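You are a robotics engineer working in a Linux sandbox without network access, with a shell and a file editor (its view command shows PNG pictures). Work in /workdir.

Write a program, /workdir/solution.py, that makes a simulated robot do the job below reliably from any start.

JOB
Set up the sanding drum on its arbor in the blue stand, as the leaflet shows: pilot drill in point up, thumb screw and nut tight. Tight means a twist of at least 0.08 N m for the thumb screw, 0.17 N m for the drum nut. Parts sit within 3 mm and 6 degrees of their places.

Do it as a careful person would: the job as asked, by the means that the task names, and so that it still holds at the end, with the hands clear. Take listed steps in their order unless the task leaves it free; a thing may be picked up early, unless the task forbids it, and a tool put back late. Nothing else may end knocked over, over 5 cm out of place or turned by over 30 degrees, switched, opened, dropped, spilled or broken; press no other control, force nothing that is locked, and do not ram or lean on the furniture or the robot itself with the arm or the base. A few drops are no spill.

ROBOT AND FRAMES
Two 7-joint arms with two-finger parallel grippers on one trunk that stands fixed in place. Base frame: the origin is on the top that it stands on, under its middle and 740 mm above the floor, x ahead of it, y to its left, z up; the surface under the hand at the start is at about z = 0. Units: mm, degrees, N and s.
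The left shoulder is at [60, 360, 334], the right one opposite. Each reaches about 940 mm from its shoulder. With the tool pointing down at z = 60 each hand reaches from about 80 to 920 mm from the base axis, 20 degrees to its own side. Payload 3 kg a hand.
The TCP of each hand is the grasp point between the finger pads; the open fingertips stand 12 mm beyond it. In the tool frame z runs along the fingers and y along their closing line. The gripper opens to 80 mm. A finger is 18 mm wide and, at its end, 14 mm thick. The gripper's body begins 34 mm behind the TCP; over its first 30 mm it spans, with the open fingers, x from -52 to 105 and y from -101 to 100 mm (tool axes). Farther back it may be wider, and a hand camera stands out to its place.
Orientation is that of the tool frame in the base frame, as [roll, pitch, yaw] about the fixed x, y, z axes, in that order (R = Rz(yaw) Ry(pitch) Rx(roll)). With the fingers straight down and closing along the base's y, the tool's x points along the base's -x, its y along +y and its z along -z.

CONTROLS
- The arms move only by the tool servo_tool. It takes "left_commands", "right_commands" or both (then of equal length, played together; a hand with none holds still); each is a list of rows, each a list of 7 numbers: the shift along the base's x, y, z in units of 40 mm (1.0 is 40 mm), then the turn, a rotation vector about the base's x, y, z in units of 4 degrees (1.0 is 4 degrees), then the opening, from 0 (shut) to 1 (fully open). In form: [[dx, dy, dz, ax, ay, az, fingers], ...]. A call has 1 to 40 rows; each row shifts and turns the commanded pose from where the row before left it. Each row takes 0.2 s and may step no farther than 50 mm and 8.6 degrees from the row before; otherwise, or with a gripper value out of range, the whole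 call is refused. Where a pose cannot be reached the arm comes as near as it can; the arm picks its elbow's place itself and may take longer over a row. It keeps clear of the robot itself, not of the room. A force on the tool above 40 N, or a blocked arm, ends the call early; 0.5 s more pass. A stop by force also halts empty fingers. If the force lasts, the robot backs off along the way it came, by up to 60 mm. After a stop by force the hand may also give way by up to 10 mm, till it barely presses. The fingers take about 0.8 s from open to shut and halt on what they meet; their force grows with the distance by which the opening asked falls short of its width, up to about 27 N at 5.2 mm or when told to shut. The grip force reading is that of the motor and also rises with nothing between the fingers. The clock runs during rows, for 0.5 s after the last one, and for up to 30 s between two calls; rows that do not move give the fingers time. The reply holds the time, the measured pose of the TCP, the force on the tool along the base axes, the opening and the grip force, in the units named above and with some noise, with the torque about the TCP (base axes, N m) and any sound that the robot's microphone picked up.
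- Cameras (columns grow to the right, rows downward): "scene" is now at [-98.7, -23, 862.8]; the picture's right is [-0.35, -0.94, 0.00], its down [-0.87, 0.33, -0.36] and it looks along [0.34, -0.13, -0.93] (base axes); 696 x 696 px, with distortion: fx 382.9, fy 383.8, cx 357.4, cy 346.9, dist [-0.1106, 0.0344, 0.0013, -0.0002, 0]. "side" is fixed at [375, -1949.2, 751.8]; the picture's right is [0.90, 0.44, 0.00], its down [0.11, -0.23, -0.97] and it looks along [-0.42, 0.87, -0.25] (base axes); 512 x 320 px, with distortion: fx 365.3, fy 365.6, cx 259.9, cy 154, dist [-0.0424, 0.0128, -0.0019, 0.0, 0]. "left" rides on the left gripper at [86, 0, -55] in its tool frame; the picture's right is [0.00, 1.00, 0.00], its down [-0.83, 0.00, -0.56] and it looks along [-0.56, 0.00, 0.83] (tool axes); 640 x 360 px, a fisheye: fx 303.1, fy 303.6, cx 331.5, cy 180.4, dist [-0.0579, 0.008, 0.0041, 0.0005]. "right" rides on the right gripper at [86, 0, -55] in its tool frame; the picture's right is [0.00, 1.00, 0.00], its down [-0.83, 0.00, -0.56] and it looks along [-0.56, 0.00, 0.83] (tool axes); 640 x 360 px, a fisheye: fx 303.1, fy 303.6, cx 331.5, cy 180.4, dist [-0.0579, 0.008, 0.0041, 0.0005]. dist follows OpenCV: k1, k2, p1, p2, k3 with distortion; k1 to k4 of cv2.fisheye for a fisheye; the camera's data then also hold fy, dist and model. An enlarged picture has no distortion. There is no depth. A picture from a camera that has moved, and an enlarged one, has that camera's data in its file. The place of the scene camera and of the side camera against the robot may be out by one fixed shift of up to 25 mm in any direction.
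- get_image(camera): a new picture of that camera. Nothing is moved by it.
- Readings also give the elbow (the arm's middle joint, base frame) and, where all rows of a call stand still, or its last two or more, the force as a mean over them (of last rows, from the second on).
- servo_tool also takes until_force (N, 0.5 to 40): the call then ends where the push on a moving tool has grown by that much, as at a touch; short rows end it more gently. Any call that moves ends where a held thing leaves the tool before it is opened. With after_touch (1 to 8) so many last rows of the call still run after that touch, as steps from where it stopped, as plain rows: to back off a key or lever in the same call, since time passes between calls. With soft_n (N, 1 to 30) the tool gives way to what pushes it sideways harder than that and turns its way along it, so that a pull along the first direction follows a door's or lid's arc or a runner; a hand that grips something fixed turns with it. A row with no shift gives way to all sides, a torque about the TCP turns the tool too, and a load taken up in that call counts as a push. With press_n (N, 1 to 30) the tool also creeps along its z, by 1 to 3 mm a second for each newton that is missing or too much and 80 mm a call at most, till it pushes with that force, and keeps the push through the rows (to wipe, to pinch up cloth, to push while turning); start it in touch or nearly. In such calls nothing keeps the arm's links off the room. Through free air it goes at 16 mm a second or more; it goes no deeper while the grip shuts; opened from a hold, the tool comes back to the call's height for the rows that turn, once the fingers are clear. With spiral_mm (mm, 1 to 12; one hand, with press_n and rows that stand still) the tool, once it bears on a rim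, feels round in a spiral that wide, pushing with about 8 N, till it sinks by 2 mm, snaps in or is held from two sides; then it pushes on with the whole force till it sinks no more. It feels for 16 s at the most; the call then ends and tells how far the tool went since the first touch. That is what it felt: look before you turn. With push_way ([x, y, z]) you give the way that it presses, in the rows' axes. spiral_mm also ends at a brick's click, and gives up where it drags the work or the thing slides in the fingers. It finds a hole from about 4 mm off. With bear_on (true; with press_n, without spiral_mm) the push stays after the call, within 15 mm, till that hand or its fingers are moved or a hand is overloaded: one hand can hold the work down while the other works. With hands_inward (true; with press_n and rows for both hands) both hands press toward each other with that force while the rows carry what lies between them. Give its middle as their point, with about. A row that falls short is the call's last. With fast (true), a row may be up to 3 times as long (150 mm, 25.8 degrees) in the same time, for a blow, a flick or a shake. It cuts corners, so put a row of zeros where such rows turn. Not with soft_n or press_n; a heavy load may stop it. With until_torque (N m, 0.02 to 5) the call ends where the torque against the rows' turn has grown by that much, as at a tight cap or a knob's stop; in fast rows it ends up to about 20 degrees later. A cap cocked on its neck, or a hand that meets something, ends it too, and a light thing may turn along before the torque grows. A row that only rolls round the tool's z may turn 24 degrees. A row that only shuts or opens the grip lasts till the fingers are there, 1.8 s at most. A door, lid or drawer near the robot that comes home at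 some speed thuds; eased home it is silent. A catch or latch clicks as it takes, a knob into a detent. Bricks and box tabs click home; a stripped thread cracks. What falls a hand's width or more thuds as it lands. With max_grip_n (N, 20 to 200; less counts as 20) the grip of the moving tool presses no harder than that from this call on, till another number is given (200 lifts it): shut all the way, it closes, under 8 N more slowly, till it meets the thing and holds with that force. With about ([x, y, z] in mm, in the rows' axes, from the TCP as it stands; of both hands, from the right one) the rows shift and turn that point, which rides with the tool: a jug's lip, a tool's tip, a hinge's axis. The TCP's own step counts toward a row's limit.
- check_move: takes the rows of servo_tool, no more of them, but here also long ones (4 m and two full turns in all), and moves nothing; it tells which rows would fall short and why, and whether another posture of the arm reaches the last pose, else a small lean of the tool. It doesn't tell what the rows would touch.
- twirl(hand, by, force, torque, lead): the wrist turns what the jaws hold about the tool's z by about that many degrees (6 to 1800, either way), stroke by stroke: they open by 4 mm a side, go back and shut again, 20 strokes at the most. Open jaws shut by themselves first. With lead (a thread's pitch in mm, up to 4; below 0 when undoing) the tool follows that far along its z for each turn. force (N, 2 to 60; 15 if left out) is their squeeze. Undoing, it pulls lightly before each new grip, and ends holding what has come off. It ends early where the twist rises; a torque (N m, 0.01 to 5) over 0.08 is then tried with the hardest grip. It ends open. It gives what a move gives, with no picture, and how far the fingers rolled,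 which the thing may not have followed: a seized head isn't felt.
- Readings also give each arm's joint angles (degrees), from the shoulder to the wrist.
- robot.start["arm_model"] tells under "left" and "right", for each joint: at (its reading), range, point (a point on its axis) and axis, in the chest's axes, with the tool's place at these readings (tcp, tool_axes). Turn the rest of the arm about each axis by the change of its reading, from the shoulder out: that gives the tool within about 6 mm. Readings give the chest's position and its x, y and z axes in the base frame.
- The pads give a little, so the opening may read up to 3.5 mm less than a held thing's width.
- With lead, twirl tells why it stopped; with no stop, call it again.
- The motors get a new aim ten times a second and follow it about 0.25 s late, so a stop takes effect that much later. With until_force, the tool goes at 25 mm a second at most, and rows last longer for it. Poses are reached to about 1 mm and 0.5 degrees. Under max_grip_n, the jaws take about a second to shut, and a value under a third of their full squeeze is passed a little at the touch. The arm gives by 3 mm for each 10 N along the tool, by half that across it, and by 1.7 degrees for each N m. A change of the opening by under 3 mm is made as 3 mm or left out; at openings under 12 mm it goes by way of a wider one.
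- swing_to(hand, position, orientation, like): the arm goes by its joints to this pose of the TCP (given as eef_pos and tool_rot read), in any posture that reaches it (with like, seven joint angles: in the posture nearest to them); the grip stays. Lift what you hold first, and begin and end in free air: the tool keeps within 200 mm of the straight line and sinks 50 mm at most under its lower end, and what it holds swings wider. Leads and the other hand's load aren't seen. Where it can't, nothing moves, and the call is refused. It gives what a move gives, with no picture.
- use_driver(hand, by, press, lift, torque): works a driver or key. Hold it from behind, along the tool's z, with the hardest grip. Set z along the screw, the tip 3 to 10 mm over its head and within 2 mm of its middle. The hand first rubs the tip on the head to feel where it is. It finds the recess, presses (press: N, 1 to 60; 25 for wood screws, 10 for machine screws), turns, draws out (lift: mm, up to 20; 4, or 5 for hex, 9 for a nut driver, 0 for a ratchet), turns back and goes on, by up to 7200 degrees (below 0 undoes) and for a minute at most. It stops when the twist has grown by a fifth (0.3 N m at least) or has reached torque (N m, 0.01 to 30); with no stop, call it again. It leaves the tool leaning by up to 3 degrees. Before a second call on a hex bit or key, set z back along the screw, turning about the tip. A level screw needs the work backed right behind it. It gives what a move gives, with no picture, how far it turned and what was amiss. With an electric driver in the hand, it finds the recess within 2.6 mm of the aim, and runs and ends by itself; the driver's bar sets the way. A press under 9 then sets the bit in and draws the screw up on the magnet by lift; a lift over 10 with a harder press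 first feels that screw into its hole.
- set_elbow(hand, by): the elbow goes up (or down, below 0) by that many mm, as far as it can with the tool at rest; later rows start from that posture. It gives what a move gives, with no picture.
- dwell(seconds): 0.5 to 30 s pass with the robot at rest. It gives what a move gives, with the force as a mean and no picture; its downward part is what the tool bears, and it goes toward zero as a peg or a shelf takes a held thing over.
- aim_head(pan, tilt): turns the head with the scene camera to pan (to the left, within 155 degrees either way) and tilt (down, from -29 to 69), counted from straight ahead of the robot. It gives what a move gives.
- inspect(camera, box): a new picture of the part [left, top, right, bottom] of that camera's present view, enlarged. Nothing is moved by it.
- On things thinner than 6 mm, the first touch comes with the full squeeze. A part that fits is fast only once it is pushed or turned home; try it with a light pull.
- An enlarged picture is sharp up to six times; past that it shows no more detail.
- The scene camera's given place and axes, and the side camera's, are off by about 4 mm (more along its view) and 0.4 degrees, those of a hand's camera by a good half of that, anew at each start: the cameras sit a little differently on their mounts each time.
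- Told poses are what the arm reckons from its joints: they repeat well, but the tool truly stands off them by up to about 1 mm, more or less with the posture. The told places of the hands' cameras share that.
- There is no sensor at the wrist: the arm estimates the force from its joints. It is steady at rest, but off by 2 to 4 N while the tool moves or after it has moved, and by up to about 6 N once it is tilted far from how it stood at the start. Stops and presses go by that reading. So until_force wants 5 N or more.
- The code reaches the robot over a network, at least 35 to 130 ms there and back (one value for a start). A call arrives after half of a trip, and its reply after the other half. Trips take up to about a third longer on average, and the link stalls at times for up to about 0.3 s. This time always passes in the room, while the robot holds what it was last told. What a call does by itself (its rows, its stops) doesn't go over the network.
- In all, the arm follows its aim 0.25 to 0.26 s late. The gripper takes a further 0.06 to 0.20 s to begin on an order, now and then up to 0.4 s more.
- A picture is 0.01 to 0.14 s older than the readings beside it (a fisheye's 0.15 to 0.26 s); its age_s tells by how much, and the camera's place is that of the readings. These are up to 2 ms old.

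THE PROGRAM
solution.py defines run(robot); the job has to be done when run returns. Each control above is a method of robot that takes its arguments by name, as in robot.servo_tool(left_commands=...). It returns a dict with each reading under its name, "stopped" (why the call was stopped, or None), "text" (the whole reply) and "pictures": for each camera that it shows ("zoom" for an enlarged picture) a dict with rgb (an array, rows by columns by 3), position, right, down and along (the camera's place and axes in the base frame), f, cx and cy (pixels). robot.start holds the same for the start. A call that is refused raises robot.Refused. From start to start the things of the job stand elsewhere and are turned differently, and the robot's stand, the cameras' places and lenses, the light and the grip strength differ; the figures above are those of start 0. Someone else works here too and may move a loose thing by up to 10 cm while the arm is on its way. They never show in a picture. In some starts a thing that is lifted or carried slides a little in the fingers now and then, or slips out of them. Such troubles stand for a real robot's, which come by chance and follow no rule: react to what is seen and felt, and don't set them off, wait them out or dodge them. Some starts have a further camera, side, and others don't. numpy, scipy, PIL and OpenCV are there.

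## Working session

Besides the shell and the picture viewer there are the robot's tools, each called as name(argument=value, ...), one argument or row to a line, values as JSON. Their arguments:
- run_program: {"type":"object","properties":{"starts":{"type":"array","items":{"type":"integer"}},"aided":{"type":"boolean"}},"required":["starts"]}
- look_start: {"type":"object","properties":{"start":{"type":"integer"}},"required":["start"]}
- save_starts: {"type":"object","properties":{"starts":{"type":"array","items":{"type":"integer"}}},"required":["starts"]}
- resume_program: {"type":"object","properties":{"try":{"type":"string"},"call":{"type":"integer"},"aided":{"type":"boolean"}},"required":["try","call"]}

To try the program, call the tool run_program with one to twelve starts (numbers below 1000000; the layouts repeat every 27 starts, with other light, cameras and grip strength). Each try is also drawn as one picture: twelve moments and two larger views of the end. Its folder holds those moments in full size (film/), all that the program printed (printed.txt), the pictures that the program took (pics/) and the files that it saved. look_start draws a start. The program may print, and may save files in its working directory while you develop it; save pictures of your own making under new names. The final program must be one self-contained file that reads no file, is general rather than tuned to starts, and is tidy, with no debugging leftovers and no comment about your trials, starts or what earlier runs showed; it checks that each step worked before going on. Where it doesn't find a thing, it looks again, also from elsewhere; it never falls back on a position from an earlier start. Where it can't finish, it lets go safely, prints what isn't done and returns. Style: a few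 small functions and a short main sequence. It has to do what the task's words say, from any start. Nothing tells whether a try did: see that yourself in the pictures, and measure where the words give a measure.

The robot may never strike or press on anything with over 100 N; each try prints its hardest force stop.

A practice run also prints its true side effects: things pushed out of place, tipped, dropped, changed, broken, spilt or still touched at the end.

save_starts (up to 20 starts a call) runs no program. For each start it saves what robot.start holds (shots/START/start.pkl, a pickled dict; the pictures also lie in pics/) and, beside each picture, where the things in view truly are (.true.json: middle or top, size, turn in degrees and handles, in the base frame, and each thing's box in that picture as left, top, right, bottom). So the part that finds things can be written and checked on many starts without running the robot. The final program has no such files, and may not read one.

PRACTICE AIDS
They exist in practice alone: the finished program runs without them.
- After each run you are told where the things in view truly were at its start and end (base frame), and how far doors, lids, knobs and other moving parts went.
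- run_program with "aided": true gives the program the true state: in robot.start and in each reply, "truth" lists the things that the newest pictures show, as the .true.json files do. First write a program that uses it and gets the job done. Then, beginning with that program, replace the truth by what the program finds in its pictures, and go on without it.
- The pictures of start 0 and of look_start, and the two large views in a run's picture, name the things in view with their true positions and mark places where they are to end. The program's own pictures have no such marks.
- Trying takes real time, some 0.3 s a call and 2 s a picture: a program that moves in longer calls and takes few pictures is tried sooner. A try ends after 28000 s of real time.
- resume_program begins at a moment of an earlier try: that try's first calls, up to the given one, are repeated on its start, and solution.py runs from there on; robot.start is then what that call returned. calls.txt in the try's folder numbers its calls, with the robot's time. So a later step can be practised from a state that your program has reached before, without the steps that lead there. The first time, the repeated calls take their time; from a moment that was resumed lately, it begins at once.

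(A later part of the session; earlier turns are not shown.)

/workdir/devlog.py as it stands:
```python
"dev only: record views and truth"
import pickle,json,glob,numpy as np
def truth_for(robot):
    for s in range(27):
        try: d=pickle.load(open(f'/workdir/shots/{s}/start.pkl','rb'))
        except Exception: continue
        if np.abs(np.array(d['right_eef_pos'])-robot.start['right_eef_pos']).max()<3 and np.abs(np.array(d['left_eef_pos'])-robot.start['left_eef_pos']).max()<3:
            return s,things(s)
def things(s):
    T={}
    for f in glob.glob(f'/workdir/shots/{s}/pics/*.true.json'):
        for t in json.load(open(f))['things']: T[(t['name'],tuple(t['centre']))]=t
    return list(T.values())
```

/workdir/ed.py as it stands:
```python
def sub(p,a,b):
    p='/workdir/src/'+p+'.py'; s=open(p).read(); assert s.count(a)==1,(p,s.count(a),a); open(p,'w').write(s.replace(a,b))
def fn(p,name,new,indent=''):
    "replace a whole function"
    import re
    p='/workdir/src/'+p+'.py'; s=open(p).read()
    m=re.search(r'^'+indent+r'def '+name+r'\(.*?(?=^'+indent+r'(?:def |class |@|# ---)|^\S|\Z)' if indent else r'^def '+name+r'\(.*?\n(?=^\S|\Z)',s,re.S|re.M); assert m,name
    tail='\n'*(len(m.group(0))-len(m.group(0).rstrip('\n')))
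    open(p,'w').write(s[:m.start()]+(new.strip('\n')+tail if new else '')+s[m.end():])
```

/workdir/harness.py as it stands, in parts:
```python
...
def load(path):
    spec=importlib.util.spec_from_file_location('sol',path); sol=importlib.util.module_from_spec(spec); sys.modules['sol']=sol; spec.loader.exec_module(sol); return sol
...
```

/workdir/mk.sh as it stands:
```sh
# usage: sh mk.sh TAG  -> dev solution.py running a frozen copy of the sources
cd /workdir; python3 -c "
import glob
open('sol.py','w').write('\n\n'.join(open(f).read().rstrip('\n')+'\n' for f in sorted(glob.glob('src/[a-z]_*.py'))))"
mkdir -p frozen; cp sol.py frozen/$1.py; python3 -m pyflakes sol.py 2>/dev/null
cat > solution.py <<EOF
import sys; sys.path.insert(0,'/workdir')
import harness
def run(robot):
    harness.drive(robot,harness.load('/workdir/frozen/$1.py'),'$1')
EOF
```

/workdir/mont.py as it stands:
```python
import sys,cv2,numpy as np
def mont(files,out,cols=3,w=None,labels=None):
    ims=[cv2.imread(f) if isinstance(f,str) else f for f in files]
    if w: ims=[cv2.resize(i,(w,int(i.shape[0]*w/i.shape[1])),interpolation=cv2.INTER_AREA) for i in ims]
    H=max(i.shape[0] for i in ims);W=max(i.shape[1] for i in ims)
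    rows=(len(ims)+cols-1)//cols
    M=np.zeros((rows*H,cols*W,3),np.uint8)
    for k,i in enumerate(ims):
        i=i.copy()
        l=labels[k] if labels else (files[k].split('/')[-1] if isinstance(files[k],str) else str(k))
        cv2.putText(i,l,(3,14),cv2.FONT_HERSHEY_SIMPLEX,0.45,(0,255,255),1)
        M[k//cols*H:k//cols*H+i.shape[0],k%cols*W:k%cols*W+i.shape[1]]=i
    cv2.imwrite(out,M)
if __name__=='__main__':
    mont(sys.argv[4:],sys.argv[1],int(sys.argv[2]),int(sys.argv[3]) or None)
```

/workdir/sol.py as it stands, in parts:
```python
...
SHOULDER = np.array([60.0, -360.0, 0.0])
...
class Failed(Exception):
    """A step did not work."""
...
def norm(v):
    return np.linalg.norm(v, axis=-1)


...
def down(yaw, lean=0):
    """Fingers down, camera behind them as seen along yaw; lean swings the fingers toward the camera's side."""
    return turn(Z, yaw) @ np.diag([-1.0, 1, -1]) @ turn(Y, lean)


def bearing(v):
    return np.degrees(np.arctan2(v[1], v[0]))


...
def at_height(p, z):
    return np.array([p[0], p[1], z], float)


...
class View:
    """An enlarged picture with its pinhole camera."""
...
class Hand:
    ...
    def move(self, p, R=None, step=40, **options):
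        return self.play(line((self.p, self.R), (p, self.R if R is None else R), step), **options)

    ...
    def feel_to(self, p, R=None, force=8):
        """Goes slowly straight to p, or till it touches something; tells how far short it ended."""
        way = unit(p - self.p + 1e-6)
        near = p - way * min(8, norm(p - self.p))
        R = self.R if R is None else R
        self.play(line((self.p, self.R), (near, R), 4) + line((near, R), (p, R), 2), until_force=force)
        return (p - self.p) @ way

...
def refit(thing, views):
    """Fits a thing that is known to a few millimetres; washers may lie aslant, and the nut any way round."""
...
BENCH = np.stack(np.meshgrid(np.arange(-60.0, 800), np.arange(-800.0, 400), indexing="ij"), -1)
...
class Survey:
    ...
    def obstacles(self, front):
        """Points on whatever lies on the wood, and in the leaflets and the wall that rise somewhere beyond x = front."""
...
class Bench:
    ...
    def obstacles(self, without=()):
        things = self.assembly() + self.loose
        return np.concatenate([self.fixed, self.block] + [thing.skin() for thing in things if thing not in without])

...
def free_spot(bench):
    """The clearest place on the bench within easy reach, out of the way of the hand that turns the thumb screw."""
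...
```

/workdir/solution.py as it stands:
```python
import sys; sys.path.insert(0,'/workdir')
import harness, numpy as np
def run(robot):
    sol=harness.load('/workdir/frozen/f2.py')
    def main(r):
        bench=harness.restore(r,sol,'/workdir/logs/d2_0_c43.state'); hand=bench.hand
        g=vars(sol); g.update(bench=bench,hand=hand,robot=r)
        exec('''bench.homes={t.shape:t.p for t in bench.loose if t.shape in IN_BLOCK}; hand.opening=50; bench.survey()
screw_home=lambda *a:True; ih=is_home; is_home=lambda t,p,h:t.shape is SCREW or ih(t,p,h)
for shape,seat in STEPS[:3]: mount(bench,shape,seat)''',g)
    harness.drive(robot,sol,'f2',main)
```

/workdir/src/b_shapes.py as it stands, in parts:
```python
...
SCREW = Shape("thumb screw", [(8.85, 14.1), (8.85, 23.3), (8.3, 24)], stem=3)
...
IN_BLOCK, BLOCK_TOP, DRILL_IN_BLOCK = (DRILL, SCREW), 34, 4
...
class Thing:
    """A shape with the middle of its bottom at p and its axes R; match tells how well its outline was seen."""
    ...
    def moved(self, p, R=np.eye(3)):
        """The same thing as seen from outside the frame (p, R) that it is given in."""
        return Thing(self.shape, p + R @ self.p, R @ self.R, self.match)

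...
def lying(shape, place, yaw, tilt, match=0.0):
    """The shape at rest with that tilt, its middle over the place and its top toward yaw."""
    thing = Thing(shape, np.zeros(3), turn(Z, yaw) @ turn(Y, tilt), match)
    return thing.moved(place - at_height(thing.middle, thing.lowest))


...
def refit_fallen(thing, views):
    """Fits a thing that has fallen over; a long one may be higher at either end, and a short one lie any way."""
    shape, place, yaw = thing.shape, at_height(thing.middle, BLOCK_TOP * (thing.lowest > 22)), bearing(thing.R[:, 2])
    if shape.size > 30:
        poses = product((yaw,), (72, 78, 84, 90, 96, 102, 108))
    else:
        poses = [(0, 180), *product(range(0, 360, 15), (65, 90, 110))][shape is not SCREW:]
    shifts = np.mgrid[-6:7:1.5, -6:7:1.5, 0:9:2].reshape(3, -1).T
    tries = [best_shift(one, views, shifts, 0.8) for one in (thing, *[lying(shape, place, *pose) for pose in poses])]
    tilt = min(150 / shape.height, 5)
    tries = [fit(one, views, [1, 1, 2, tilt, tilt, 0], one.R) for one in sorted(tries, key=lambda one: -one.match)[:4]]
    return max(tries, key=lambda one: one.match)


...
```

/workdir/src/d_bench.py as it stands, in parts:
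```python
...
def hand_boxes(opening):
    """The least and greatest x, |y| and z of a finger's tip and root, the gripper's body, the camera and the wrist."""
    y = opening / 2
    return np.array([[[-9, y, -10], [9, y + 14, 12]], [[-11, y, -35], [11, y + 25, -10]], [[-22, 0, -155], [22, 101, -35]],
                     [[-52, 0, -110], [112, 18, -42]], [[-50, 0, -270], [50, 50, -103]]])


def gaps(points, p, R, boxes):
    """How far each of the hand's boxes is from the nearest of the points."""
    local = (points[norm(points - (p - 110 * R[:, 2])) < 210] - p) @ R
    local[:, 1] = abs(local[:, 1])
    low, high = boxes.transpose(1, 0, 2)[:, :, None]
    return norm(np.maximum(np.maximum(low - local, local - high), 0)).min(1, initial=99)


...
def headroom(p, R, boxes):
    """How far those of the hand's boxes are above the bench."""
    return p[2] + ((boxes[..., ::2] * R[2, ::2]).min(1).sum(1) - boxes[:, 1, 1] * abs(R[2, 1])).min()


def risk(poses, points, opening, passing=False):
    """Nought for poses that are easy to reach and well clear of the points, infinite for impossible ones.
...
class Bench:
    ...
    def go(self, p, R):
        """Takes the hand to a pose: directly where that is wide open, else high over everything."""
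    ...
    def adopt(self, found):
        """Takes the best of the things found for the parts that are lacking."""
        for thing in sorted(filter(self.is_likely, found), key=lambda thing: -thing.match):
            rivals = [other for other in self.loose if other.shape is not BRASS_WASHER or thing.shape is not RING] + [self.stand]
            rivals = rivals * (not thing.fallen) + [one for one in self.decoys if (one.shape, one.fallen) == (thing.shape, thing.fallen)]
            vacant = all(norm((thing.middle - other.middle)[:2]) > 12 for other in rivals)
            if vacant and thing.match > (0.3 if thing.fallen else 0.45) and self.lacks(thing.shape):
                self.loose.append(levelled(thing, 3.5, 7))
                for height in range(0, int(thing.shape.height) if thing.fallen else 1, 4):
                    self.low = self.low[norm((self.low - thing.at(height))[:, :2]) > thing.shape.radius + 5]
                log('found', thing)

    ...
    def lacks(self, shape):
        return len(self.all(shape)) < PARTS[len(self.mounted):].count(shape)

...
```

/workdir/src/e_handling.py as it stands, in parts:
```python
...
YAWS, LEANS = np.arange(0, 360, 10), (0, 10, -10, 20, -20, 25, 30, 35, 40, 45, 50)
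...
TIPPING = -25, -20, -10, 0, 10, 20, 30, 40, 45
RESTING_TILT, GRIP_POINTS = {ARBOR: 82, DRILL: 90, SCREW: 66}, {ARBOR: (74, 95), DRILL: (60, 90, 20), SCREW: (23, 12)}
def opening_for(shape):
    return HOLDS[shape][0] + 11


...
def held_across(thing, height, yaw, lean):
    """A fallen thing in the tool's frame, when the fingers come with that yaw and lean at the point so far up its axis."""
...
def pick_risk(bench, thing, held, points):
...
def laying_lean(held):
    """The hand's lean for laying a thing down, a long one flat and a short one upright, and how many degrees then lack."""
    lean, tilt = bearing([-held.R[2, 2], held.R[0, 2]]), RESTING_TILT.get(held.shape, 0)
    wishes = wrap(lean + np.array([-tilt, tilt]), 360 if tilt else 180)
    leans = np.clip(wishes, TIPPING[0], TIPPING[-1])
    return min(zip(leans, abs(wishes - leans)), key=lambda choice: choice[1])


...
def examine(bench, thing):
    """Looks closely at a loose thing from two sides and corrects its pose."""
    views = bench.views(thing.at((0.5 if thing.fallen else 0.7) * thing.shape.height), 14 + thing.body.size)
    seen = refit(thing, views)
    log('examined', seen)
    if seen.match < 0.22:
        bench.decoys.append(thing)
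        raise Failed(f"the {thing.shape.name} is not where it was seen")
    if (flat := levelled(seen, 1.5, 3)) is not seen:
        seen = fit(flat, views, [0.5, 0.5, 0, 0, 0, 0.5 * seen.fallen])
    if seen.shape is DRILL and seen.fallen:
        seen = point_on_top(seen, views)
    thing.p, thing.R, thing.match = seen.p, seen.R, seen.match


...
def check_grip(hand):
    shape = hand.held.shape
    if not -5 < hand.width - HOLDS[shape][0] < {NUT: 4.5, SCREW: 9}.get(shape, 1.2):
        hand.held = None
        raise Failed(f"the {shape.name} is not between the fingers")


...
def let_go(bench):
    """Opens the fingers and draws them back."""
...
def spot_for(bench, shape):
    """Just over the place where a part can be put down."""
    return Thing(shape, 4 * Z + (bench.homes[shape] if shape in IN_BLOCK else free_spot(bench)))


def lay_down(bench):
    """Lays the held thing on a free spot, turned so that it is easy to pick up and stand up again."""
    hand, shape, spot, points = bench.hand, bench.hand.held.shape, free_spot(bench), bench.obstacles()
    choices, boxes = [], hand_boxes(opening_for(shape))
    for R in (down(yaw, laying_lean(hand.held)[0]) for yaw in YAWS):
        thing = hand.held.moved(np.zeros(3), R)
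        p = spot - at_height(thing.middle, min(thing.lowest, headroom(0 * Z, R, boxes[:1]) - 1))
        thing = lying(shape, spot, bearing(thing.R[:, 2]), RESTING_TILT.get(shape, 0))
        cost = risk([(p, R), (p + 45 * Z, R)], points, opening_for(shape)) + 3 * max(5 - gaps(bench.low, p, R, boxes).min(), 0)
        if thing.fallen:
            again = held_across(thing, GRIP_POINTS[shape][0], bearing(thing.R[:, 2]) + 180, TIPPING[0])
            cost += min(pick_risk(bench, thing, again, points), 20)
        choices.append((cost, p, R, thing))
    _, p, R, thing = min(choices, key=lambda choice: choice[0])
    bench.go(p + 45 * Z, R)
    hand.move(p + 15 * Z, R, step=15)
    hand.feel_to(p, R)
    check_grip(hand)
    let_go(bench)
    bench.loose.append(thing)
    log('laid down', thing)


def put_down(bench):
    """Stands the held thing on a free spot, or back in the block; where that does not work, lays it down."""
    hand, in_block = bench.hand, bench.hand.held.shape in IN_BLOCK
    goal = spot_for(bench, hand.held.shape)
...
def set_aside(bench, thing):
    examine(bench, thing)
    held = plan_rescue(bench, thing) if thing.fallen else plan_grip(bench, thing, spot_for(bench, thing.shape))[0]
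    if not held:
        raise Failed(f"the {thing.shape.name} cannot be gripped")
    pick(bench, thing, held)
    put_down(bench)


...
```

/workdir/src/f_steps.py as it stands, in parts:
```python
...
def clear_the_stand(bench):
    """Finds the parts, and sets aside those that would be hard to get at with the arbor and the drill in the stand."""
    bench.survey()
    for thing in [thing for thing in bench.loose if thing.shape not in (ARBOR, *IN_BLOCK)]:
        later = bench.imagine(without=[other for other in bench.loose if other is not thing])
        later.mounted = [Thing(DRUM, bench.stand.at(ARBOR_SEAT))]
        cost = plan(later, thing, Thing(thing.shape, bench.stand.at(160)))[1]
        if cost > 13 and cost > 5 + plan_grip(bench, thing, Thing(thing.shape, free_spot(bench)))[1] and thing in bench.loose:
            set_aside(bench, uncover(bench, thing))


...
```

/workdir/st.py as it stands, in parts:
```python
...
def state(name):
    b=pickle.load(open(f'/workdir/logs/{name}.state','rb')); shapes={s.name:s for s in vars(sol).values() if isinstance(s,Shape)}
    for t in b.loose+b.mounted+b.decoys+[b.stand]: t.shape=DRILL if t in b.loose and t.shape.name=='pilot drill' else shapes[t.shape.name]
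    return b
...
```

```bash
cd /workdir && grep -h "found <screw" logs/*.txt | sed 's/  */ /g' | sed 's/.*] t/t/' | cut -c1-70 | awk '{printf "%s %s %s %s %s | ", $1,$2,$3,$4,$5; if (NR%4==0) print ""}'; echo; grep -h "examined" logs/c[23]*.txt | sed 's/  */ /g' | awk '{n=$5; for(i=1;i<=NF;i++) if ($i ~ /^m[0-9-]/) m=substr($i,2); if(!(n in lo)||m<lo[n]) lo[n]=m; s[n]=s[n]" "m} END{for(k in s) print k, s[k]}' | cut -c1-260; grep "stopped" logs/f2_x280.txt | cut -c1-200
```

```text
t8.8 m0.88 err[-0.8 -0.4 -1.6] | t6.8 m0.89 err[-0.8 -0.2 -1.2] | t0.3 m0.87 err[ 0. -0.1 | t0.2 m0.80 err[-0.3 0.5 -0.8] | 
t0.3 m0.83 err[-0.1 0.4 -1.9] | t0.1 m0.89 err[-0.2 1.7 -2.2] | t0.1 m0.80 err[-0.5 0.7 -2.1] | t0.3 m0.86 err[-0.1 1. -2.4] | 
t0.2 m0.90 err[-0.6 -0.8 -1.1] | t0.3 m0.93 err[-0.4 -1.1 -0.8] | t0.2 m0.90 err[-0.9 -1. -1.7] | t0.3 m0.89 err[-1. -0.8 -1.3] | 
t0.2 m0.90 err[-0.1 -0.6 -2.6] | t0.1 m0.89 err[-0.9 -0.5 -1.3] | t0.1 m0.89 err[-0.9 -1.3 -1.4] | t0.2 m0.93 err[-0.9 -1.2 -1.6] | 
t0.1 m0.90 err[ 0. -1.1 | t0.1 m0.81 err[-0.7 -0.3 -0.8] | t0.1 m0.93 err[-0.5 0.1 -0.7] | t0.3 m0.85 err[-0.2 -0.4 -1. | 
t0.2 m0.81 err[-0.8 -0.2 -1.1] | t0.1 m0.93 err[ 0.1 0.3 | t0.2 m0.85 err[-0.1 -0.3 -0.5] | t0.3 m0.88 err[-0.3 -0.3 -0.7] | 
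t0.2 m0.95 err[ 0.7 0.5 | t0.1 m0.92 err[ 0.8 0.1 | t0.2 m0.90 err[ 0.8 -0.5 | t0.2 m0.90 err[-0. 0.8 -1.3] | 
t0.2 m0.94 err[ 0.5 0.9 | t0.1 m0.91 err[-0.3 1.3 -0.7] | t0.1 m0.90 err[-0.5 0.8 -1.6] | t0.2 m0.94 err[-0.5 0.5 -1.5] | 
t0.1 m0.90 err[ 0.3 0.4 | t0.2 m0.90 err[-0.5 0.4 -1.5] | t0.2 m0.90 err[ 0.1 -0.1 | t0.3 m0.92 err[ 0.1 0.2 | 
t0.2 m0.82 err[ 0.1 0.5 | t0.2 m0.94 err[0.2 0. 0.2] | t0.1 m0.87 err[ 0.3 1.3 | t0.2 m0.83 err[ 0. 0.9 | 
t0.1 m0.79 err[ 1. 1. | t0.1 m0.89 err[-0.9 -0.2 0. | t0.2 m0.94 err[-0.4 -0. 0. | t0.2 m0.94 err[ 0.9 -0.4 | 
t0.1 m0.88 err[-0.2 0.1 0. | t0.1 m0.95 err[-0.1 -0.2 0. | t0.1 m0.86 err[1.2 0.5 0. | t0.2 m0.82 err[0.8 0.3 0. | 
t0.1 m0.80 err[1.6 0.4 0. | t0.1 m0.87 err[1.3 0.5 0. | t0.6 m0.51 err[ 8.8 523.2 | t0.7 m0.46 err[ 39.3 596. | 
t0.8 m0.54 err[ 9.1 522.9 | t0.4 m0.49 err[ 11.2 624.6 | t0.9 m0.54 err[-60.7 523.3 27. | t0.9 m0.46 err[ 13.8 627.4 | 
t0.6 m0.49 err[ 11.7 624.7 | t0.2 m0.80 err[0. 0.2 0. | t0.8 m0.62 err[120.8 148.8 22. | t0.3 m0.47 err[151.3 281.2 22. | 
t0.2 m0.83 err[ 0.6 -0.5 | t0.7 m0.53 err[132.2 270.1 25. | t1.4 m0.60 err[137.4 274.6 25. | t0.2 m0.91 err[-0.4 -1.1 0. | 
t0.7 m0.73 err[118.9 199.4 22. | t1.4 m0.48 err[124.2 193.8 22. | t0.3 m0.88 err[0.1 0.1 0. | t0.8 m0.64 err[ 79.2 183.8 | 
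t0.2 m0.46 err[109.4 318.7 22. | t0.4 m0.88 err[0.4 0.1 0. | t0.8 m0.58 err[ 39.2 218.8 | t1.8 m0.45 err[ 44.2 213.3 | 
t0.2 m0.88 err[ 0.1 -0.6 | t2.0 m0.55 err[ 493.2 -300. | t0.7 m0.52 err[ 43.6 300.4 | t53.5 m0.54 y-3 err[-2. 1.8 | 
t175.6 m0.77 y144 err[0.1 1. | 
<sleeve  0.76 0.80 0.89 0.79 0.67 0.75 0.81
<ring  0.49 0.37 0.42 0.52 0.47 0.48 0.49 0.62 0.42 0.51 0.59 0.49 0.50 0.49 0.49 0.49 0.57 0.62 0.50 0.52 0.63 0.67 0.69 0.53 0.57 0.62
<screw  0.67 0.75 0.75 0.65 0.81 0.79 0.81 0.75
<washer  0.62 0.77 0.59 0.82 0.82 0.80 0.82 0.81 0.82 0.82 0.82 0.81 0.82 0.62 0.73 0.87 0.62 0.79 0.71 0.78 0.79 0.92 0.91 0.19 0.92 0.92 0.91 0.92 0.22 0.92 0.90 0.91 0.91 0.91 0.91 0.70 0.84 0.77
<drill  0.35 0.36 0.38 0.34 0.37 0.36 0.39 0.33
<arbor  0.63 0.55 0.57 0.73 0.62 0.69 0.70 0.67 0.57 0.60 0.60
<nut  0.57 0.62 0.68 0.69 0.69 0.68 0.69 0.68 0.68 0.69 0.73 0.69 0.66 0.55 0.78 0.73 0.66
410s c51 v18 stopped stopped in row 5 (right hand): the force on the tool changed by as much as  [ 354.5 -134.2  185.6] F [ 0.3  0.  -0.8] M [-0.05  0.07 -0.02]
412s c53 v18 stopped stopped in row 3 (right hand): the force on the tool changed by as much as  [ 354.6 -133.8  180.3] F [ 0.5  0.1 -2.2] M [-0.07 -0.07  0.  ]
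589s c145 v38 stopped stopped in row 3 (right hand): the force on the tool passed its limit at 40 [235.8  76.1  40.3] F [-1.3  2.4  0. ] M [-0.13  0.04  0.15]
590s c146 v38 stopped stopped in row 3 (right hand): the force on the tool changed by as much as  [236.   76.4  40.1] F [-2.5  2.   2.9] M [-0.16 -0.07  0.15]
636s c172 v43 stopped stopped in row 5 (right hand): the force on the tool changed by as much as  [306.8  10.9  55.1] F [-0.7  1.7  1. ] M [-0.06  0.13  0.27]
666s c179 v43 stopped stopped in row 8 (right hand): the force on the tool changed by as much as  [224.2  75.1  16.8] F [-1.3 -0.2  0.7] M [-0.04 -0.17 -0.1 ]
717s c200 v47 stopped stopped in row 3 (right hand): the force on the tool passed its limit at 40 [238.   76.2  40.4] F [-2.4  2.3  3.5] M [-0.07 -0.06  0.17]
718s c201 v47 stopped stopped in row 2 (right hand): the force on the tool changed by as much as  [238.1  76.1  40.2] F [-0.6  1.5  0.9] M [-0.1   0.04  0.01]
767s c227 v52 stopped stopped in row 8 (right hand): the force on the tool changed by as much as  [309.1  12.   49.3] F [0.  2.  0.3] M [-0.06  0.02  0.24]
814s c255 v58 stopped stopped in row 7 (right hand): the force on the tool changed by as much as  [ 353.8 -170.1   95. ] F [-1.9  3.3 -1.3] M [-0.14 -0.02 -0.27]
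```

```bash
cd /workdir && awk '$1+0>=550 && $1+0<=780' logs/f2_x280.txt | sed 's/  */ /g' | cut -c1-190
```

```text
553s c130 v36 examined <screw [232.5 94.6 23.8] t179.6 m0.57 y-15 err[-0.5 0.6 -0.2] T(t180 y125)>
553s c130 v36 rescue thumb screw 113.40 169.87 -0.01 [-2.11 0.07 -8.81]
568s c133 v37 last look <screw [232.6 94.6 23.8] t179.6 m0.45 y-15 err[-0.3 0.6 -0.2] T(t180 y125)> 0.79 [ 0.13 -0.01 0. ]
576s c138 v37 short -0.41 F [0. 0.1 0.9] M [-0.11 0.02 0.11]
577s c139 v37 gripped 16.90 [-2.51 0. -9.03]
577s c140 v38 in hand <screw [232.1 94.6 23.8] t179.6 m0.45 y-15 err[ 1.2 0.5 -0.2] T(t180 y125)> change 0.66 [-0.2 0.52 0.19] 0.49 0.39 0.39 w 16.90 TRUE[-0.1 1. 2.6]
589s c145 v38 stopped stopped in row 3 (right hand): the force on the tool passed its limit at 40 [235.8 76.1 40.3] F [-1.3 2.4 0. ] M [-0.13 0.04 0.15]
590s c146 v38 stopped stopped in row 3 (right hand): the force on the tool changed by as much as [236. 76.4 40.1] F [-2.5 2. 2.9] M [-0.16 -0.07 0.15]
593s c148 v38 laid down <screw [245.4 76.3 2.7] t66.0 m0.00 y-179 err[18.4 -0.9 -4.4] T(t180 y28)>
600s c152 v40 examined <screw [220.2 91.9 0.7] t51.7 m0.28 y-102 err[ 2.2 5.7 -3.9] T(t180 y28)>
600s c152 v40 rescue thumb screw 8.27 61.73 -0.00 [-20.26 0. 13.89]
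611s c155 v41 last look <screw [219.4 92.3 0.7] t51.7 m0.32 y-102 err[ 1.4 6.1 -3.9] T(t180 y28)> 1.14 [-0.83 0.41 0. ]
619s c160 v41 short -0.29 F [0. 0.5 1.2] M [-0.1 0.11 0.01]
620s c161 v41 gripped 16.40 [-20.88 0. 13.54]
620s c162 v42 in hand <screw [219.7 92.1 0.7] t51.7 m0.32 y-102 err[ 1.7 5.9 -3.9] T(t180 y28)> change 0.76 [ 0.1 0.41 -0.59] 0.32 0.20 0.21 w 16.40 TRUE[-3.6 0.5 5.1]
629s c167 v43 in hand <screw [305.2 10.6 71.1] t0.1 m0.32 err[ 1.2 0.6 -7.9] T(t128 y-33)> change 0.61 [-0.4 -0.31 0.71] 0.12 0.22 0.24 w 16.40 TRUE[-2.7 0. 5.2]
636s c172 v43 stopped stopped in row 5 (right hand): the force on the tool changed by as much as [306.8 10.9 55.1] F [-0.7 1.7 1. ] M [-0.06 0.13 0.27]
636s c172 v43 slid 11.29 F [-0.7 1.7 1. ] M [-0.06 0.13 0.27]
653s c173 v43 twisted None 10.28
666s c179 v43 stopped stopped in row 8 (right hand): the force on the tool changed by as much as [224.2 75.1 16.8] F [-1.3 -0.2 0.7] M [-0.04 -0.17 -0.1 ]
670s c181 v43 laid down <screw [244.4 82. 2.7] t66.0 m0.00 y-160 err[ 7.1 1.2 -4.4] T(t180 y-28)>
675s c185 v45 examined <screw [227.5 76.9 24.3] t179.5 m0.59 y120 err[0.5 0. 0.3] T(t180 y-28)>
675s c185 v45 rescue thumb screw 100.78 154.92 0.01 [-4.06 -0.19 -8.01]
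694s c188 v46 last look <screw [227.7 77. 24.3] t179.5 m0.43 y120 err[0.7 0.1 0.3] T(t180 y-28)> 0.73 [0.24 0.06 0. ]
702s c193 v46 short -0.39 F [-0.5 1.4 0.7] M [-0.19 -0.08 -0.09]
704s c194 v46 gripped 16.90 [-3.9 0. -8.63]
704s c195 v47 in hand <screw [227.6 77. 24.3] t179.5 m0.43 y120 err[0.6 0.1 0.3] T(t180 y-28)> change 0.33 [-0. 0.24 0.1 ] 0.89 0.37 0.38 w 16.90 TRUE[1.8 0.2 2.3]
717s c200 v47 stopped stopped in row 3 (right hand): the force on the tool passed its limit at 40 [238. 76.2 40.4] F [-2.4 2.3 3.5] M [-0.07 -0.06 0.17]
718s c201 v47 stopped stopped in row 2 (right hand): the force on the tool changed by as much as [238.1 76.1 40.2] F [-0.6 1.5 0.9] M [-0.1 0.04 0.01]
721s c203 v47 laid down <screw [245.4 75.8 2.7] t66.0 m0.00 y179 err[-12.6 -1.1 0.6] T(t64 y-114)>
727s c207 v49 examined <screw [256.7 76.4 2.5] t61.6 m0.53 y-179 err[-0.9 -0.7 1.2] T(t64 y-114)>
727s c207 v49 rescue thumb screw 7.92 61.63 0.00 [-20.24 0. 13.93]
741s c210 v50 last look <screw [256.4 76.7 2.5] t61.6 m0.66 y-179 err[-1.2 -0.5 1.2] T(t64 y-114)> 1.24 [-0.3 0.25 0. ]
748s c215 v50 short 0.30 F [-0.6 -0.3 1.1] M [-0.05 -0.02 0.08]
750s c216 v50 gripped 16.90 [-19.75 0. 14.08]
750s c217 v51 in hand <screw [256.5 77. 2.5] t61.6 m0.66 y-179 err[-1.1 -0.1 1.2] T(t64 y-114)> change 1.86 [-4.21 0.4 4.49] 2.25 0.71 0.86 w 16.90 TRUE[-10.2 0.1 9.6]
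759s c222 v52 in hand <screw [303.7 9. 70.6] t0.5 m0.74 err[0.8 0.1 1.6] T(t1 y-108)> change 1.05 [ 0.26 -0.08 0.84] 0.47 0.74 0.74 w 16.90 TRUE[-9.9 0.2 10.7]
767s c227 v52 stopped stopped in row 8 (right hand): the force on the tool changed by as much as [309.1 12. 49.3] F [0. 2. 0.3] M [-0.06 0.02 0.24]
767s c227 v52 slid 6.06 F [0. 2. 0.3] M [-0.06 0.02 0.24]
770s c229 v52 put down <screw [305. 10.2 26. ] t0.0 m0.00 err[1. 0.2 4. ] T(t0 y-109)>
777s c233 v54 examined <screw [304.2 10.3 22. ] t0.3 m0.63 err[0.2 0.3 0. ] T(t0 y-109)>
777s c233 v54 plan thumb screw 4.84 0.00
```

```bash
cd /workdir && ls logs/f2*; cat st.py; cat > /tmp/t.py <<'EOF'
from st import *
import glob
b=state(sorted(glob.glob('logs/f2_x280_c*.state'),key=lambda s:int(s.split('_c')[-1][:-6]))[-1][5:-6])
print(len(b.block), b.block.min(0) if len(b.block) else 0, b.block.max(0) if len(b.block) else 0, sol.free_spot(b))
EOF
PYTHONPATH=. python3 /tmp/t.py
```

```text
logs/f2_x280.first
logs/f2_x280.pkl
logs/f2_x280.txt
logs/f2_x280_c124.state
logs/f2_x280_c21.state
logs/f2_x280_c63.state
"offline: load a bench checkpoint"
from off import *
import sol,sys
sys.modules['sol']=sol
def state(name):
    b=pickle.load(open(f'/workdir/logs/{name}.state','rb')); shapes={s.name:s for s in vars(sol).values() if isinstance(s,Shape)}
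    for t in b.loose+b.mounted+b.decoys+[b.stand]: t.shape=DRILL if t in b.loose and t.shape.name=='pilot drill' else shapes[t.shape.name]
    return b
def why(b,t,n=3):
    P=b.obstacles([t]); rows=[]; sh=t.shape; o=opening_for(sh); B=hand_boxes(o)
    for lean in LEANS:
        for yaw in range(0,360,5):
            h=held_at(sh,yaw,lean); p,R=tool_for(h,t); g=gaps(P,p,R,B)+[8,8,0,0,0]; w,f,j=posture(p,R); r=np.r_[g,headroom(p,R,B[2:])+5,arm_gap(P,p,R,w,f)]
            rows.append((min(r.min()-8.5,(170.5-j[3])*3,j[5]-5,(145-abs(j[6]+45)),10*(headroom(p,R,B[:1])+.2)),lean,yaw,r.round(),np.round(j),round(headroom(p,R,B[:1]),1),h))
    rows.sort(key=lambda r:-r[0]); print(sh.name,t.p,round(t.tilt,1),'n>0',sum(r[0]>0 for r in rows))
    for r in rows[:n]: print('   ',round(r[0],1),*r[1:-1],round(pick_risk(b,t,r[-1],P),1))Traceback (most recent call last):
  File "/tmp/t.py", line 1, in <module>
    from st import *
  File "/workdir/st.py", line 2, in <module>
    from off import *
  File "/workdir/off.py", line 3, in <module>
    import pickle,cv2,numpy as np,importlib,time
ModuleNotFoundError: No module named 'cv2'
```

```bash
cd /workdir && echo $PYTHONPATH; cat > /tmp/t.py <<'EOF'
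import sys; sys.path.insert(0,'/workdir')
from st import *
b=state('f2_x280_c124')
print(len(b.block), b.block.min(0) if len(b.block) else 0, b.block.max(0) if len(b.block) else 0, sol.free_spot(b), b.homes, [(t.shape.name,t.p) for t in b.loose])
EOF
python3 /tmp/t.py
```

```text
522 [284.96  -9.89   9.  ] [325.23 130.19  34.  ] [240.  28.   0.] {<sol.Shape object at 0x7f32c3c9ad50>: array([305.  ,  10.16,  22.  ]), <sol.Shape object at 0x7f32dc5b8050>: array([304.61,  61.08,   4.  ])} [('wide washer', array([395.25,  78.34,   0.  ])), ('brass washer', array([159.52, 124.07,   0.  ])), ('sanding sleeve', array([228.54, 149.23,   0.  ])), ('drum nut', array([179.45,  24.77,   1.27])), ('rubber ring', array([ 440.98, -320.45,    0.  ])), ('rubber ring', array([ 296.16, -217.96,    0.  ])), ('rubber ring', array([156.12,  -9.06,   0.  ])), ('thumb screw', array([233.88,  94.49,  24.32]))]
```

```bash
cd /workdir && cat > /tmp/t.py <<'EOF'
from st import *
ims=[]
for nm in ('f2_x280_c124',sorted(__import__('glob').glob('logs/c3_4_c*.state'))[0][5:-6]):
    b=state(nm)
    im=np.full((600,430,3),255,np.uint8)
    def px(p): return (np.c_[(p[:,0]+60)/2,(400-p[:,1])/2]).astype(int)
    for P,c in ((b.low,(180,180,180)),(b.obstacles(),(0,0,200))):
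        for u,v in px(P): cv2.circle(im,(int(u),int(v)),1,c,-1)
    cells = BENCH[::12, ::12].reshape(-1, 2)
    x, y = (cells - b.stand.p[:2]).T
    cells = cells[(abs(norm(cells - SHOULDER[:2]) - 430) < 110) & (cells[:, 0] > 150) & ((abs(x) > 140) | (y > 0)) & (np.hypot(x, y) > 190)]
    for u,v in px(cells): cv2.circle(im,(int(u),int(v)),1,(0,160,0),-1)
    ims.append(im)
cv2.imwrite('v/a.png',np.hstack(ims))
EOF
python3 /tmp/t.py
```

```text
(no output)
```

View /workdir/v/a.png

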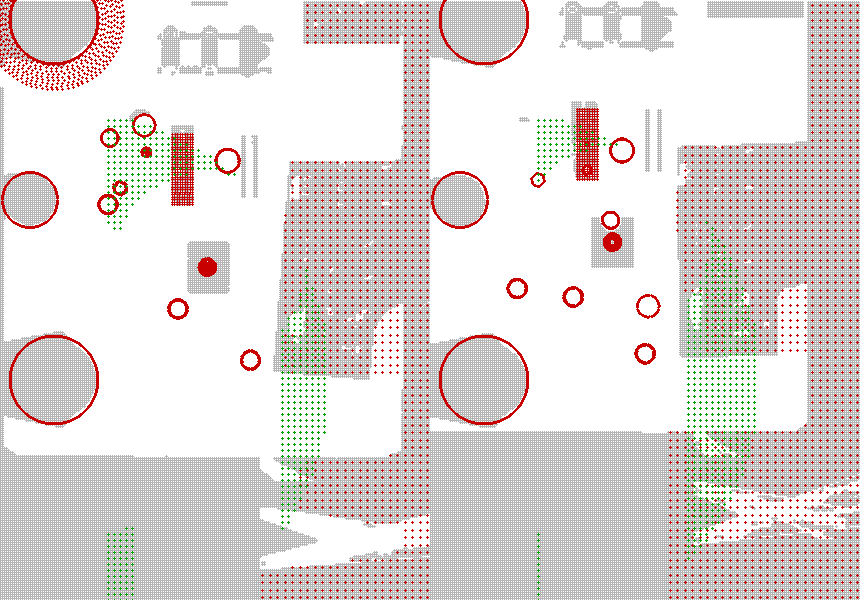

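```bash
cd /workdir && cat > /tmp/e.py <<'EOF'
from ed import *
E='src/e_handling.py'
fn(E,'free_spot','''def free_spots(bench):
    """The clearest places on the bench within easy reach, out of the way of the hand that turns the thumb screw; the best first."""
    cells = BENCH[::12, ::12].reshape(-1, 2)
    x, y = (cells - bench.stand.p[:2]).T
    aside = ((abs(x) > 140) | (y > 0) | (y < -240)) & (np.hypot(x, y) > 190) & (np.hypot(x, y) < 400)
    cells = cells[aside & (abs(norm(cells - SHOULDER[:2]) - 440) < 120) & (cells[:, 0] > 150)]
    points = np.concatenate([bench.low, bench.obstacles()])
    near, tall = (cKDTree(some[:, :2]).query(cells)[0] for some in (points, points[points[:, 2] > 50]))
    room, spots = np.minimum(near, 0.4 * tall), []
    enough = 0.6 * room.max()
    while room.max() >= enough:
        spots.append(at_height(cells[room.argmax()], 0))
        room[norm(cells - spots[-1][:2]) < 70] = -1
    return spots
''')
sub(E,"if shape in IN_BLOCK else free_spot(bench)))","if shape in IN_BLOCK else free_spots(bench)[0]))")
sub('src/f_steps.py',"Thing(thing.shape, free_spot(bench))","spot_for(bench, thing.shape)")
fn(E,'lay_down','''def lay_down(bench):
    """Lays the held thing on a free spot, turned so that it is easy to pick up and stand up again."""
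    hand, shape, points = bench.hand, bench.hand.held.shape, bench.obstacles()
    best, boxes, lean = (np.inf,), hand_boxes(opening_for(shape)), laying_lean(hand.held)[0]
    for share, (rank, spot), yaw in product((1, 0.7, 0), enumerate(free_spots(bench)), YAWS):
        cost, R = rank + 40 * (1 - share), down(yaw, share * lean)
        thing = hand.held.moved(np.zeros(3), R)
        p = spot - at_height(thing.middle, min(thing.lowest, headroom(0 * Z, R, boxes[:1]) - 1))
        thing = lying(shape, spot, bearing(thing.R[:, 2]), RESTING_TILT.get(shape, 0))
        if cost < best[0]:
            cost += risk([(p, R), (p + 45 * Z, R)], points, opening_for(shape)) + 3 * max(5 - gaps(bench.low, p, R, boxes).min(), 0)
        if cost < best[0] and thing.fallen:
            again = held_across(thing, GRIP_POINTS[shape][0], bearing(thing.R[:, 2]) + 180, TIPPING[0])
            cost += min(pick_risk(bench, thing, again, points), 20)
        best = min(best, (cost, p, R, thing), key=lambda choice: choice[0])
    if best[0] == np.inf:
        raise Failed(f"there is no room to lay the {shape.name} down")
    _, p, R, thing = best
    bench.go(p + 45 * Z, R)
    hand.move(p + 15 * Z, R, step=15)
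    hand.feel_to(p, R)
    check_grip(hand)
    let_go(bench)
    bench.loose.append(thing)
    log('laid down', thing, best[0])
''')
sub(E,"if seen.match < 0.22:","if seen.match < (0.35 if thing.fallen or thing.shape is SCREW else 0.22):")
B='src/b_shapes.py'
sub(B,"""        poses = product((yaw,), (72, 78, 84, 90, 96, 102, 108))
""","""        reach, poses = 6, product((yaw,), (72, 78, 84, 90, 96, 102, 108))
""")
sub(B,"""        poses = [(0, 180), *product(range(0, 360, 15), (65, 90, 110))][shape is not SCREW:]
    shifts = np.mgrid[-6:7:1.5, -6:7:1.5, 0:9:2].reshape(3, -1).T""","""        reach, poses = 6 if thing.match else 21, [(0, 180), *product(range(0, 360, 15), (65, 90, 110))][shape is not SCREW:]
    shifts = np.mgrid[-reach:reach + 1:1.5, -reach:reach + 1:1.5, 0:9 if reach < 9 else 1:2].reshape(3, -1).T""")
sub('src/d_bench.py',"""            if vacant and thing.match > (0.3 if thing.fallen else 0.45) and self.lacks(thing.shape):""",
"""            least = 0.3 if thing.fallen else 0.68 if thing.shape is SCREW and self.homes else 0.45
            if vacant and thing.match > least and self.lacks(thing.shape):""")
EOF
python3 /tmp/e.py; grep -n "free_spot" src/*.py; cat ed.py | head -30
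```

```text
src/e_handling.py:260:def free_spot(bench):
src/e_handling.py:272:    return Thing(shape, 4 * Z + (bench.homes[shape] if shape in IN_BLOCK else free_spot(bench)))
src/e_handling.py:277:    hand, shape, spot, points = bench.hand, bench.hand.held.shape, free_spot(bench), bench.obstacles()
src/f_steps.py:75:        if cost > 13 and cost > 5 + plan_grip(bench, thing, Thing(thing.shape, free_spot(bench)))[1] and thing in bench.loose:
def sub(p,a,b):
    p='/workdir/src/'+p+'.py'; s=open(p).read(); assert s.count(a)==1,(p,s.count(a),a); open(p,'w').write(s.replace(a,b))
def fn(p,name,new,indent=''):
    "replace a whole function"
    import re
    p='/workdir/src/'+p+'.py'; s=open(p).read()
    m=re.search(r'^'+indent+r'def '+name+r'\(.*?(?=^'+indent+r'(?:def |class |@|# ---)|^\S|\Z)' if indent else r'^def '+name+r'\(.*?\n(?=^\S|\Z)',s,re.S|re.M); assert m,name
    tail='\n'*(len(m.group(0))-len(m.group(0).rstrip('\n')))
    open(p,'w').write(s[:m.start()]+(new.strip('\n')+tail if new else '')+s[m.end():])Traceback (most recent call last):
  File "/tmp/e.py", line 3, in <module>
    fn(E,'free_spot','''def free_spots(bench):
    ~~^^^^^^^^^^^^^^^^^^^^^^^^^^^^^^^^^^^^^^^^
        """The clearest places on the bench within easy reach, out of the way of the hand that turns the thumb screw; the best first."""
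        ^^^^^^^^^^^^^^^^^^^^^^^^^^^^^^^^^^^^^^^^^^^^^^^^^^^^^^^^^^^^^^^^^^^^^^^^^^^^^^^^^^^^^^^^^^^^^^^^^^^^^^^^^^^^^^^^^^^^^^^^^^^^^^^^
    ...<11 lines>...
        return spots
        ^^^^^^^^^^^^
    ''')
    ^^^^
  File "/workdir/ed.py", line 6, in fn
    p='/workdir/src/'+p+'.py'; s=open(p).read()
                                 ~~~~^^^
FileNotFoundError: [Errno 2] No such file or directory: '/workdir/src/src/e_handling.py.py'
```

```bash
cd /workdir && sed -i "s#'src/\([a-z_]*\)\.py'#'\1'#g; s/6 if thing.match else 21/18/; s/0:9 if reach < 9 else 1:2/0:9:2/" /tmp/e.py && python3 /tmp/e.py && sh mk.sh g1 && cat off.py | head -40
```

```text
"dev only: load recorded views"
import sys; sys.path.insert(0,'/workdir'); sys.path.insert(0,'/workdir/src')
import pickle,cv2,numpy as np,importlib,time
from mont import mont
import devlog
np.set_printoptions(precision=2,suppress=True,linewidth=200)
def build():
    import glob
    src='\n\n'.join(open(f).read().rstrip('\n')+'\n' for f in sorted(glob.glob('/workdir/src/[a-z]_*.py')))
    open('/workdir/sol.py','w').write(src)
if __name__=='__main__' or sys.argv[0].endswith('.py') and 'robot_link' not in sys.argv[0]: build()
from sol import *
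def mk(d):
    a=d['told_axes']
    v=View(dict(f=d['f'],cx=d['middle'][0],cy=d['middle'][1],position=d['told_origin'],right=a[:,0],down=a[:,1],along=a[:,2],rgb=cv2.imdecode(d['rgb'],1)),d['tool'],np.zeros(6))
    for k in ('name','P','p','tag'):
        if k in d: setattr(v,k,d[k])
    return v
def load(s,pre='d1'):
    D=pickle.load(open(f'/workdir/data/{pre}_{s}.pkl','rb'))
    for k in ('survey','cal','close'):
        if k in D: D[k]=[mk(d) for d in D[k]]
    D['T']=devlog.things(s); return D
STARTS=[1,3,4,6,8,10,11,14,15]
def bgr(v): return np.ascontiguousarray(v.rgb[...,::-1])
def draw(v,things,size=None,zoom=1,gamma=0.8):
    im=(255*(bgr(v)/255.)**gamma).astype(np.uint8)
    if zoom!=1: im=cv2.resize(im,None,fx=zoom,fy=zoom,interpolation=cv2.INTER_CUBIC)
    for t in things:
        P,_=t.shape.outline((v.origin-t.p)@t.R)
        for u in (v.pixels(t.p+P@t.R.T)+.5)*zoom-.5: cv2.circle(im,(int(round(u[0]*16)),int(round(u[1]*16))),16,(0,255,0),-1,cv2.LINE_AA,4)
    if size:
        t=things[0]; u=v.pixels(t.at(t.shape.height*.7))*zoom; im=cv2.getRectSubPix(im,(size,size),(float(u[0]),float(u[1])))
    return im
def tr(D,name): return [np.array(t['centre'],float) for t in D['T'] if t['name']==name]
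def calib(D,verbose=False):
    S=tr(D,'pilot drill')[0]*[1,1,0]+[50,-195,0]
    for v in D['cal']: v.correct(np.zeros(6))
    ts=[fit(Thing(STAND,S,turn(Z,-90)),[v],[3,3,3,0,0,2]) for v in D['cal']]
    m,p=camera_mount(D['cal'],ts); res=[]
```

```bash
cd /workdir && grep -h "END real" logs/c3_*.txt; cat > /tmp/t.py <<'EOF'
from st import *
b=state('f2_x280_c124'); b.loose=[t for t in b.loose if t.shape is not SCREW]
print(free_spots(b))
import harness
V=[]
with open('logs/f2_x280.pkl','rb') as f:
    while len(V)<41:
        r=pickle.load(f)
        if r[0]=='view':
            d=r[1]; v=View.__new__(View); v.__dict__.update(d); v.rgb=np.ascontiguousarray(cv2.imdecode(d['rgb'],1)[...,::-1]); v.fields={}; V.append(v)
t0=time.time(); t=lying(SCREW,np.array([228.,76,0]),-179,66); s=refit(t,V[39:41]); print(s.p,s.tilt,s.match,time.time()-t0)
EOF
python3 /tmp/t.py
```

```text
1204s c605 v129 END real 1778 cpu 147
1385s c711 v137 END real 2150 cpu 122
1136s c578 v120 END real 1694 cpu 110
1384s c752 v229 END real 1938 cpu 278
1153s c581 v108 END real 1796 cpu 95
944s c481 v212 END real 1440 cpu 336
[array([ 372., -440.,    0.]), array([ 444., -440.,    0.]), array([228.,  76.,   0.])]
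[216.61  76.69  23.16] 178.64726646205048 0.5865333830864815 6.6426005363464355
```

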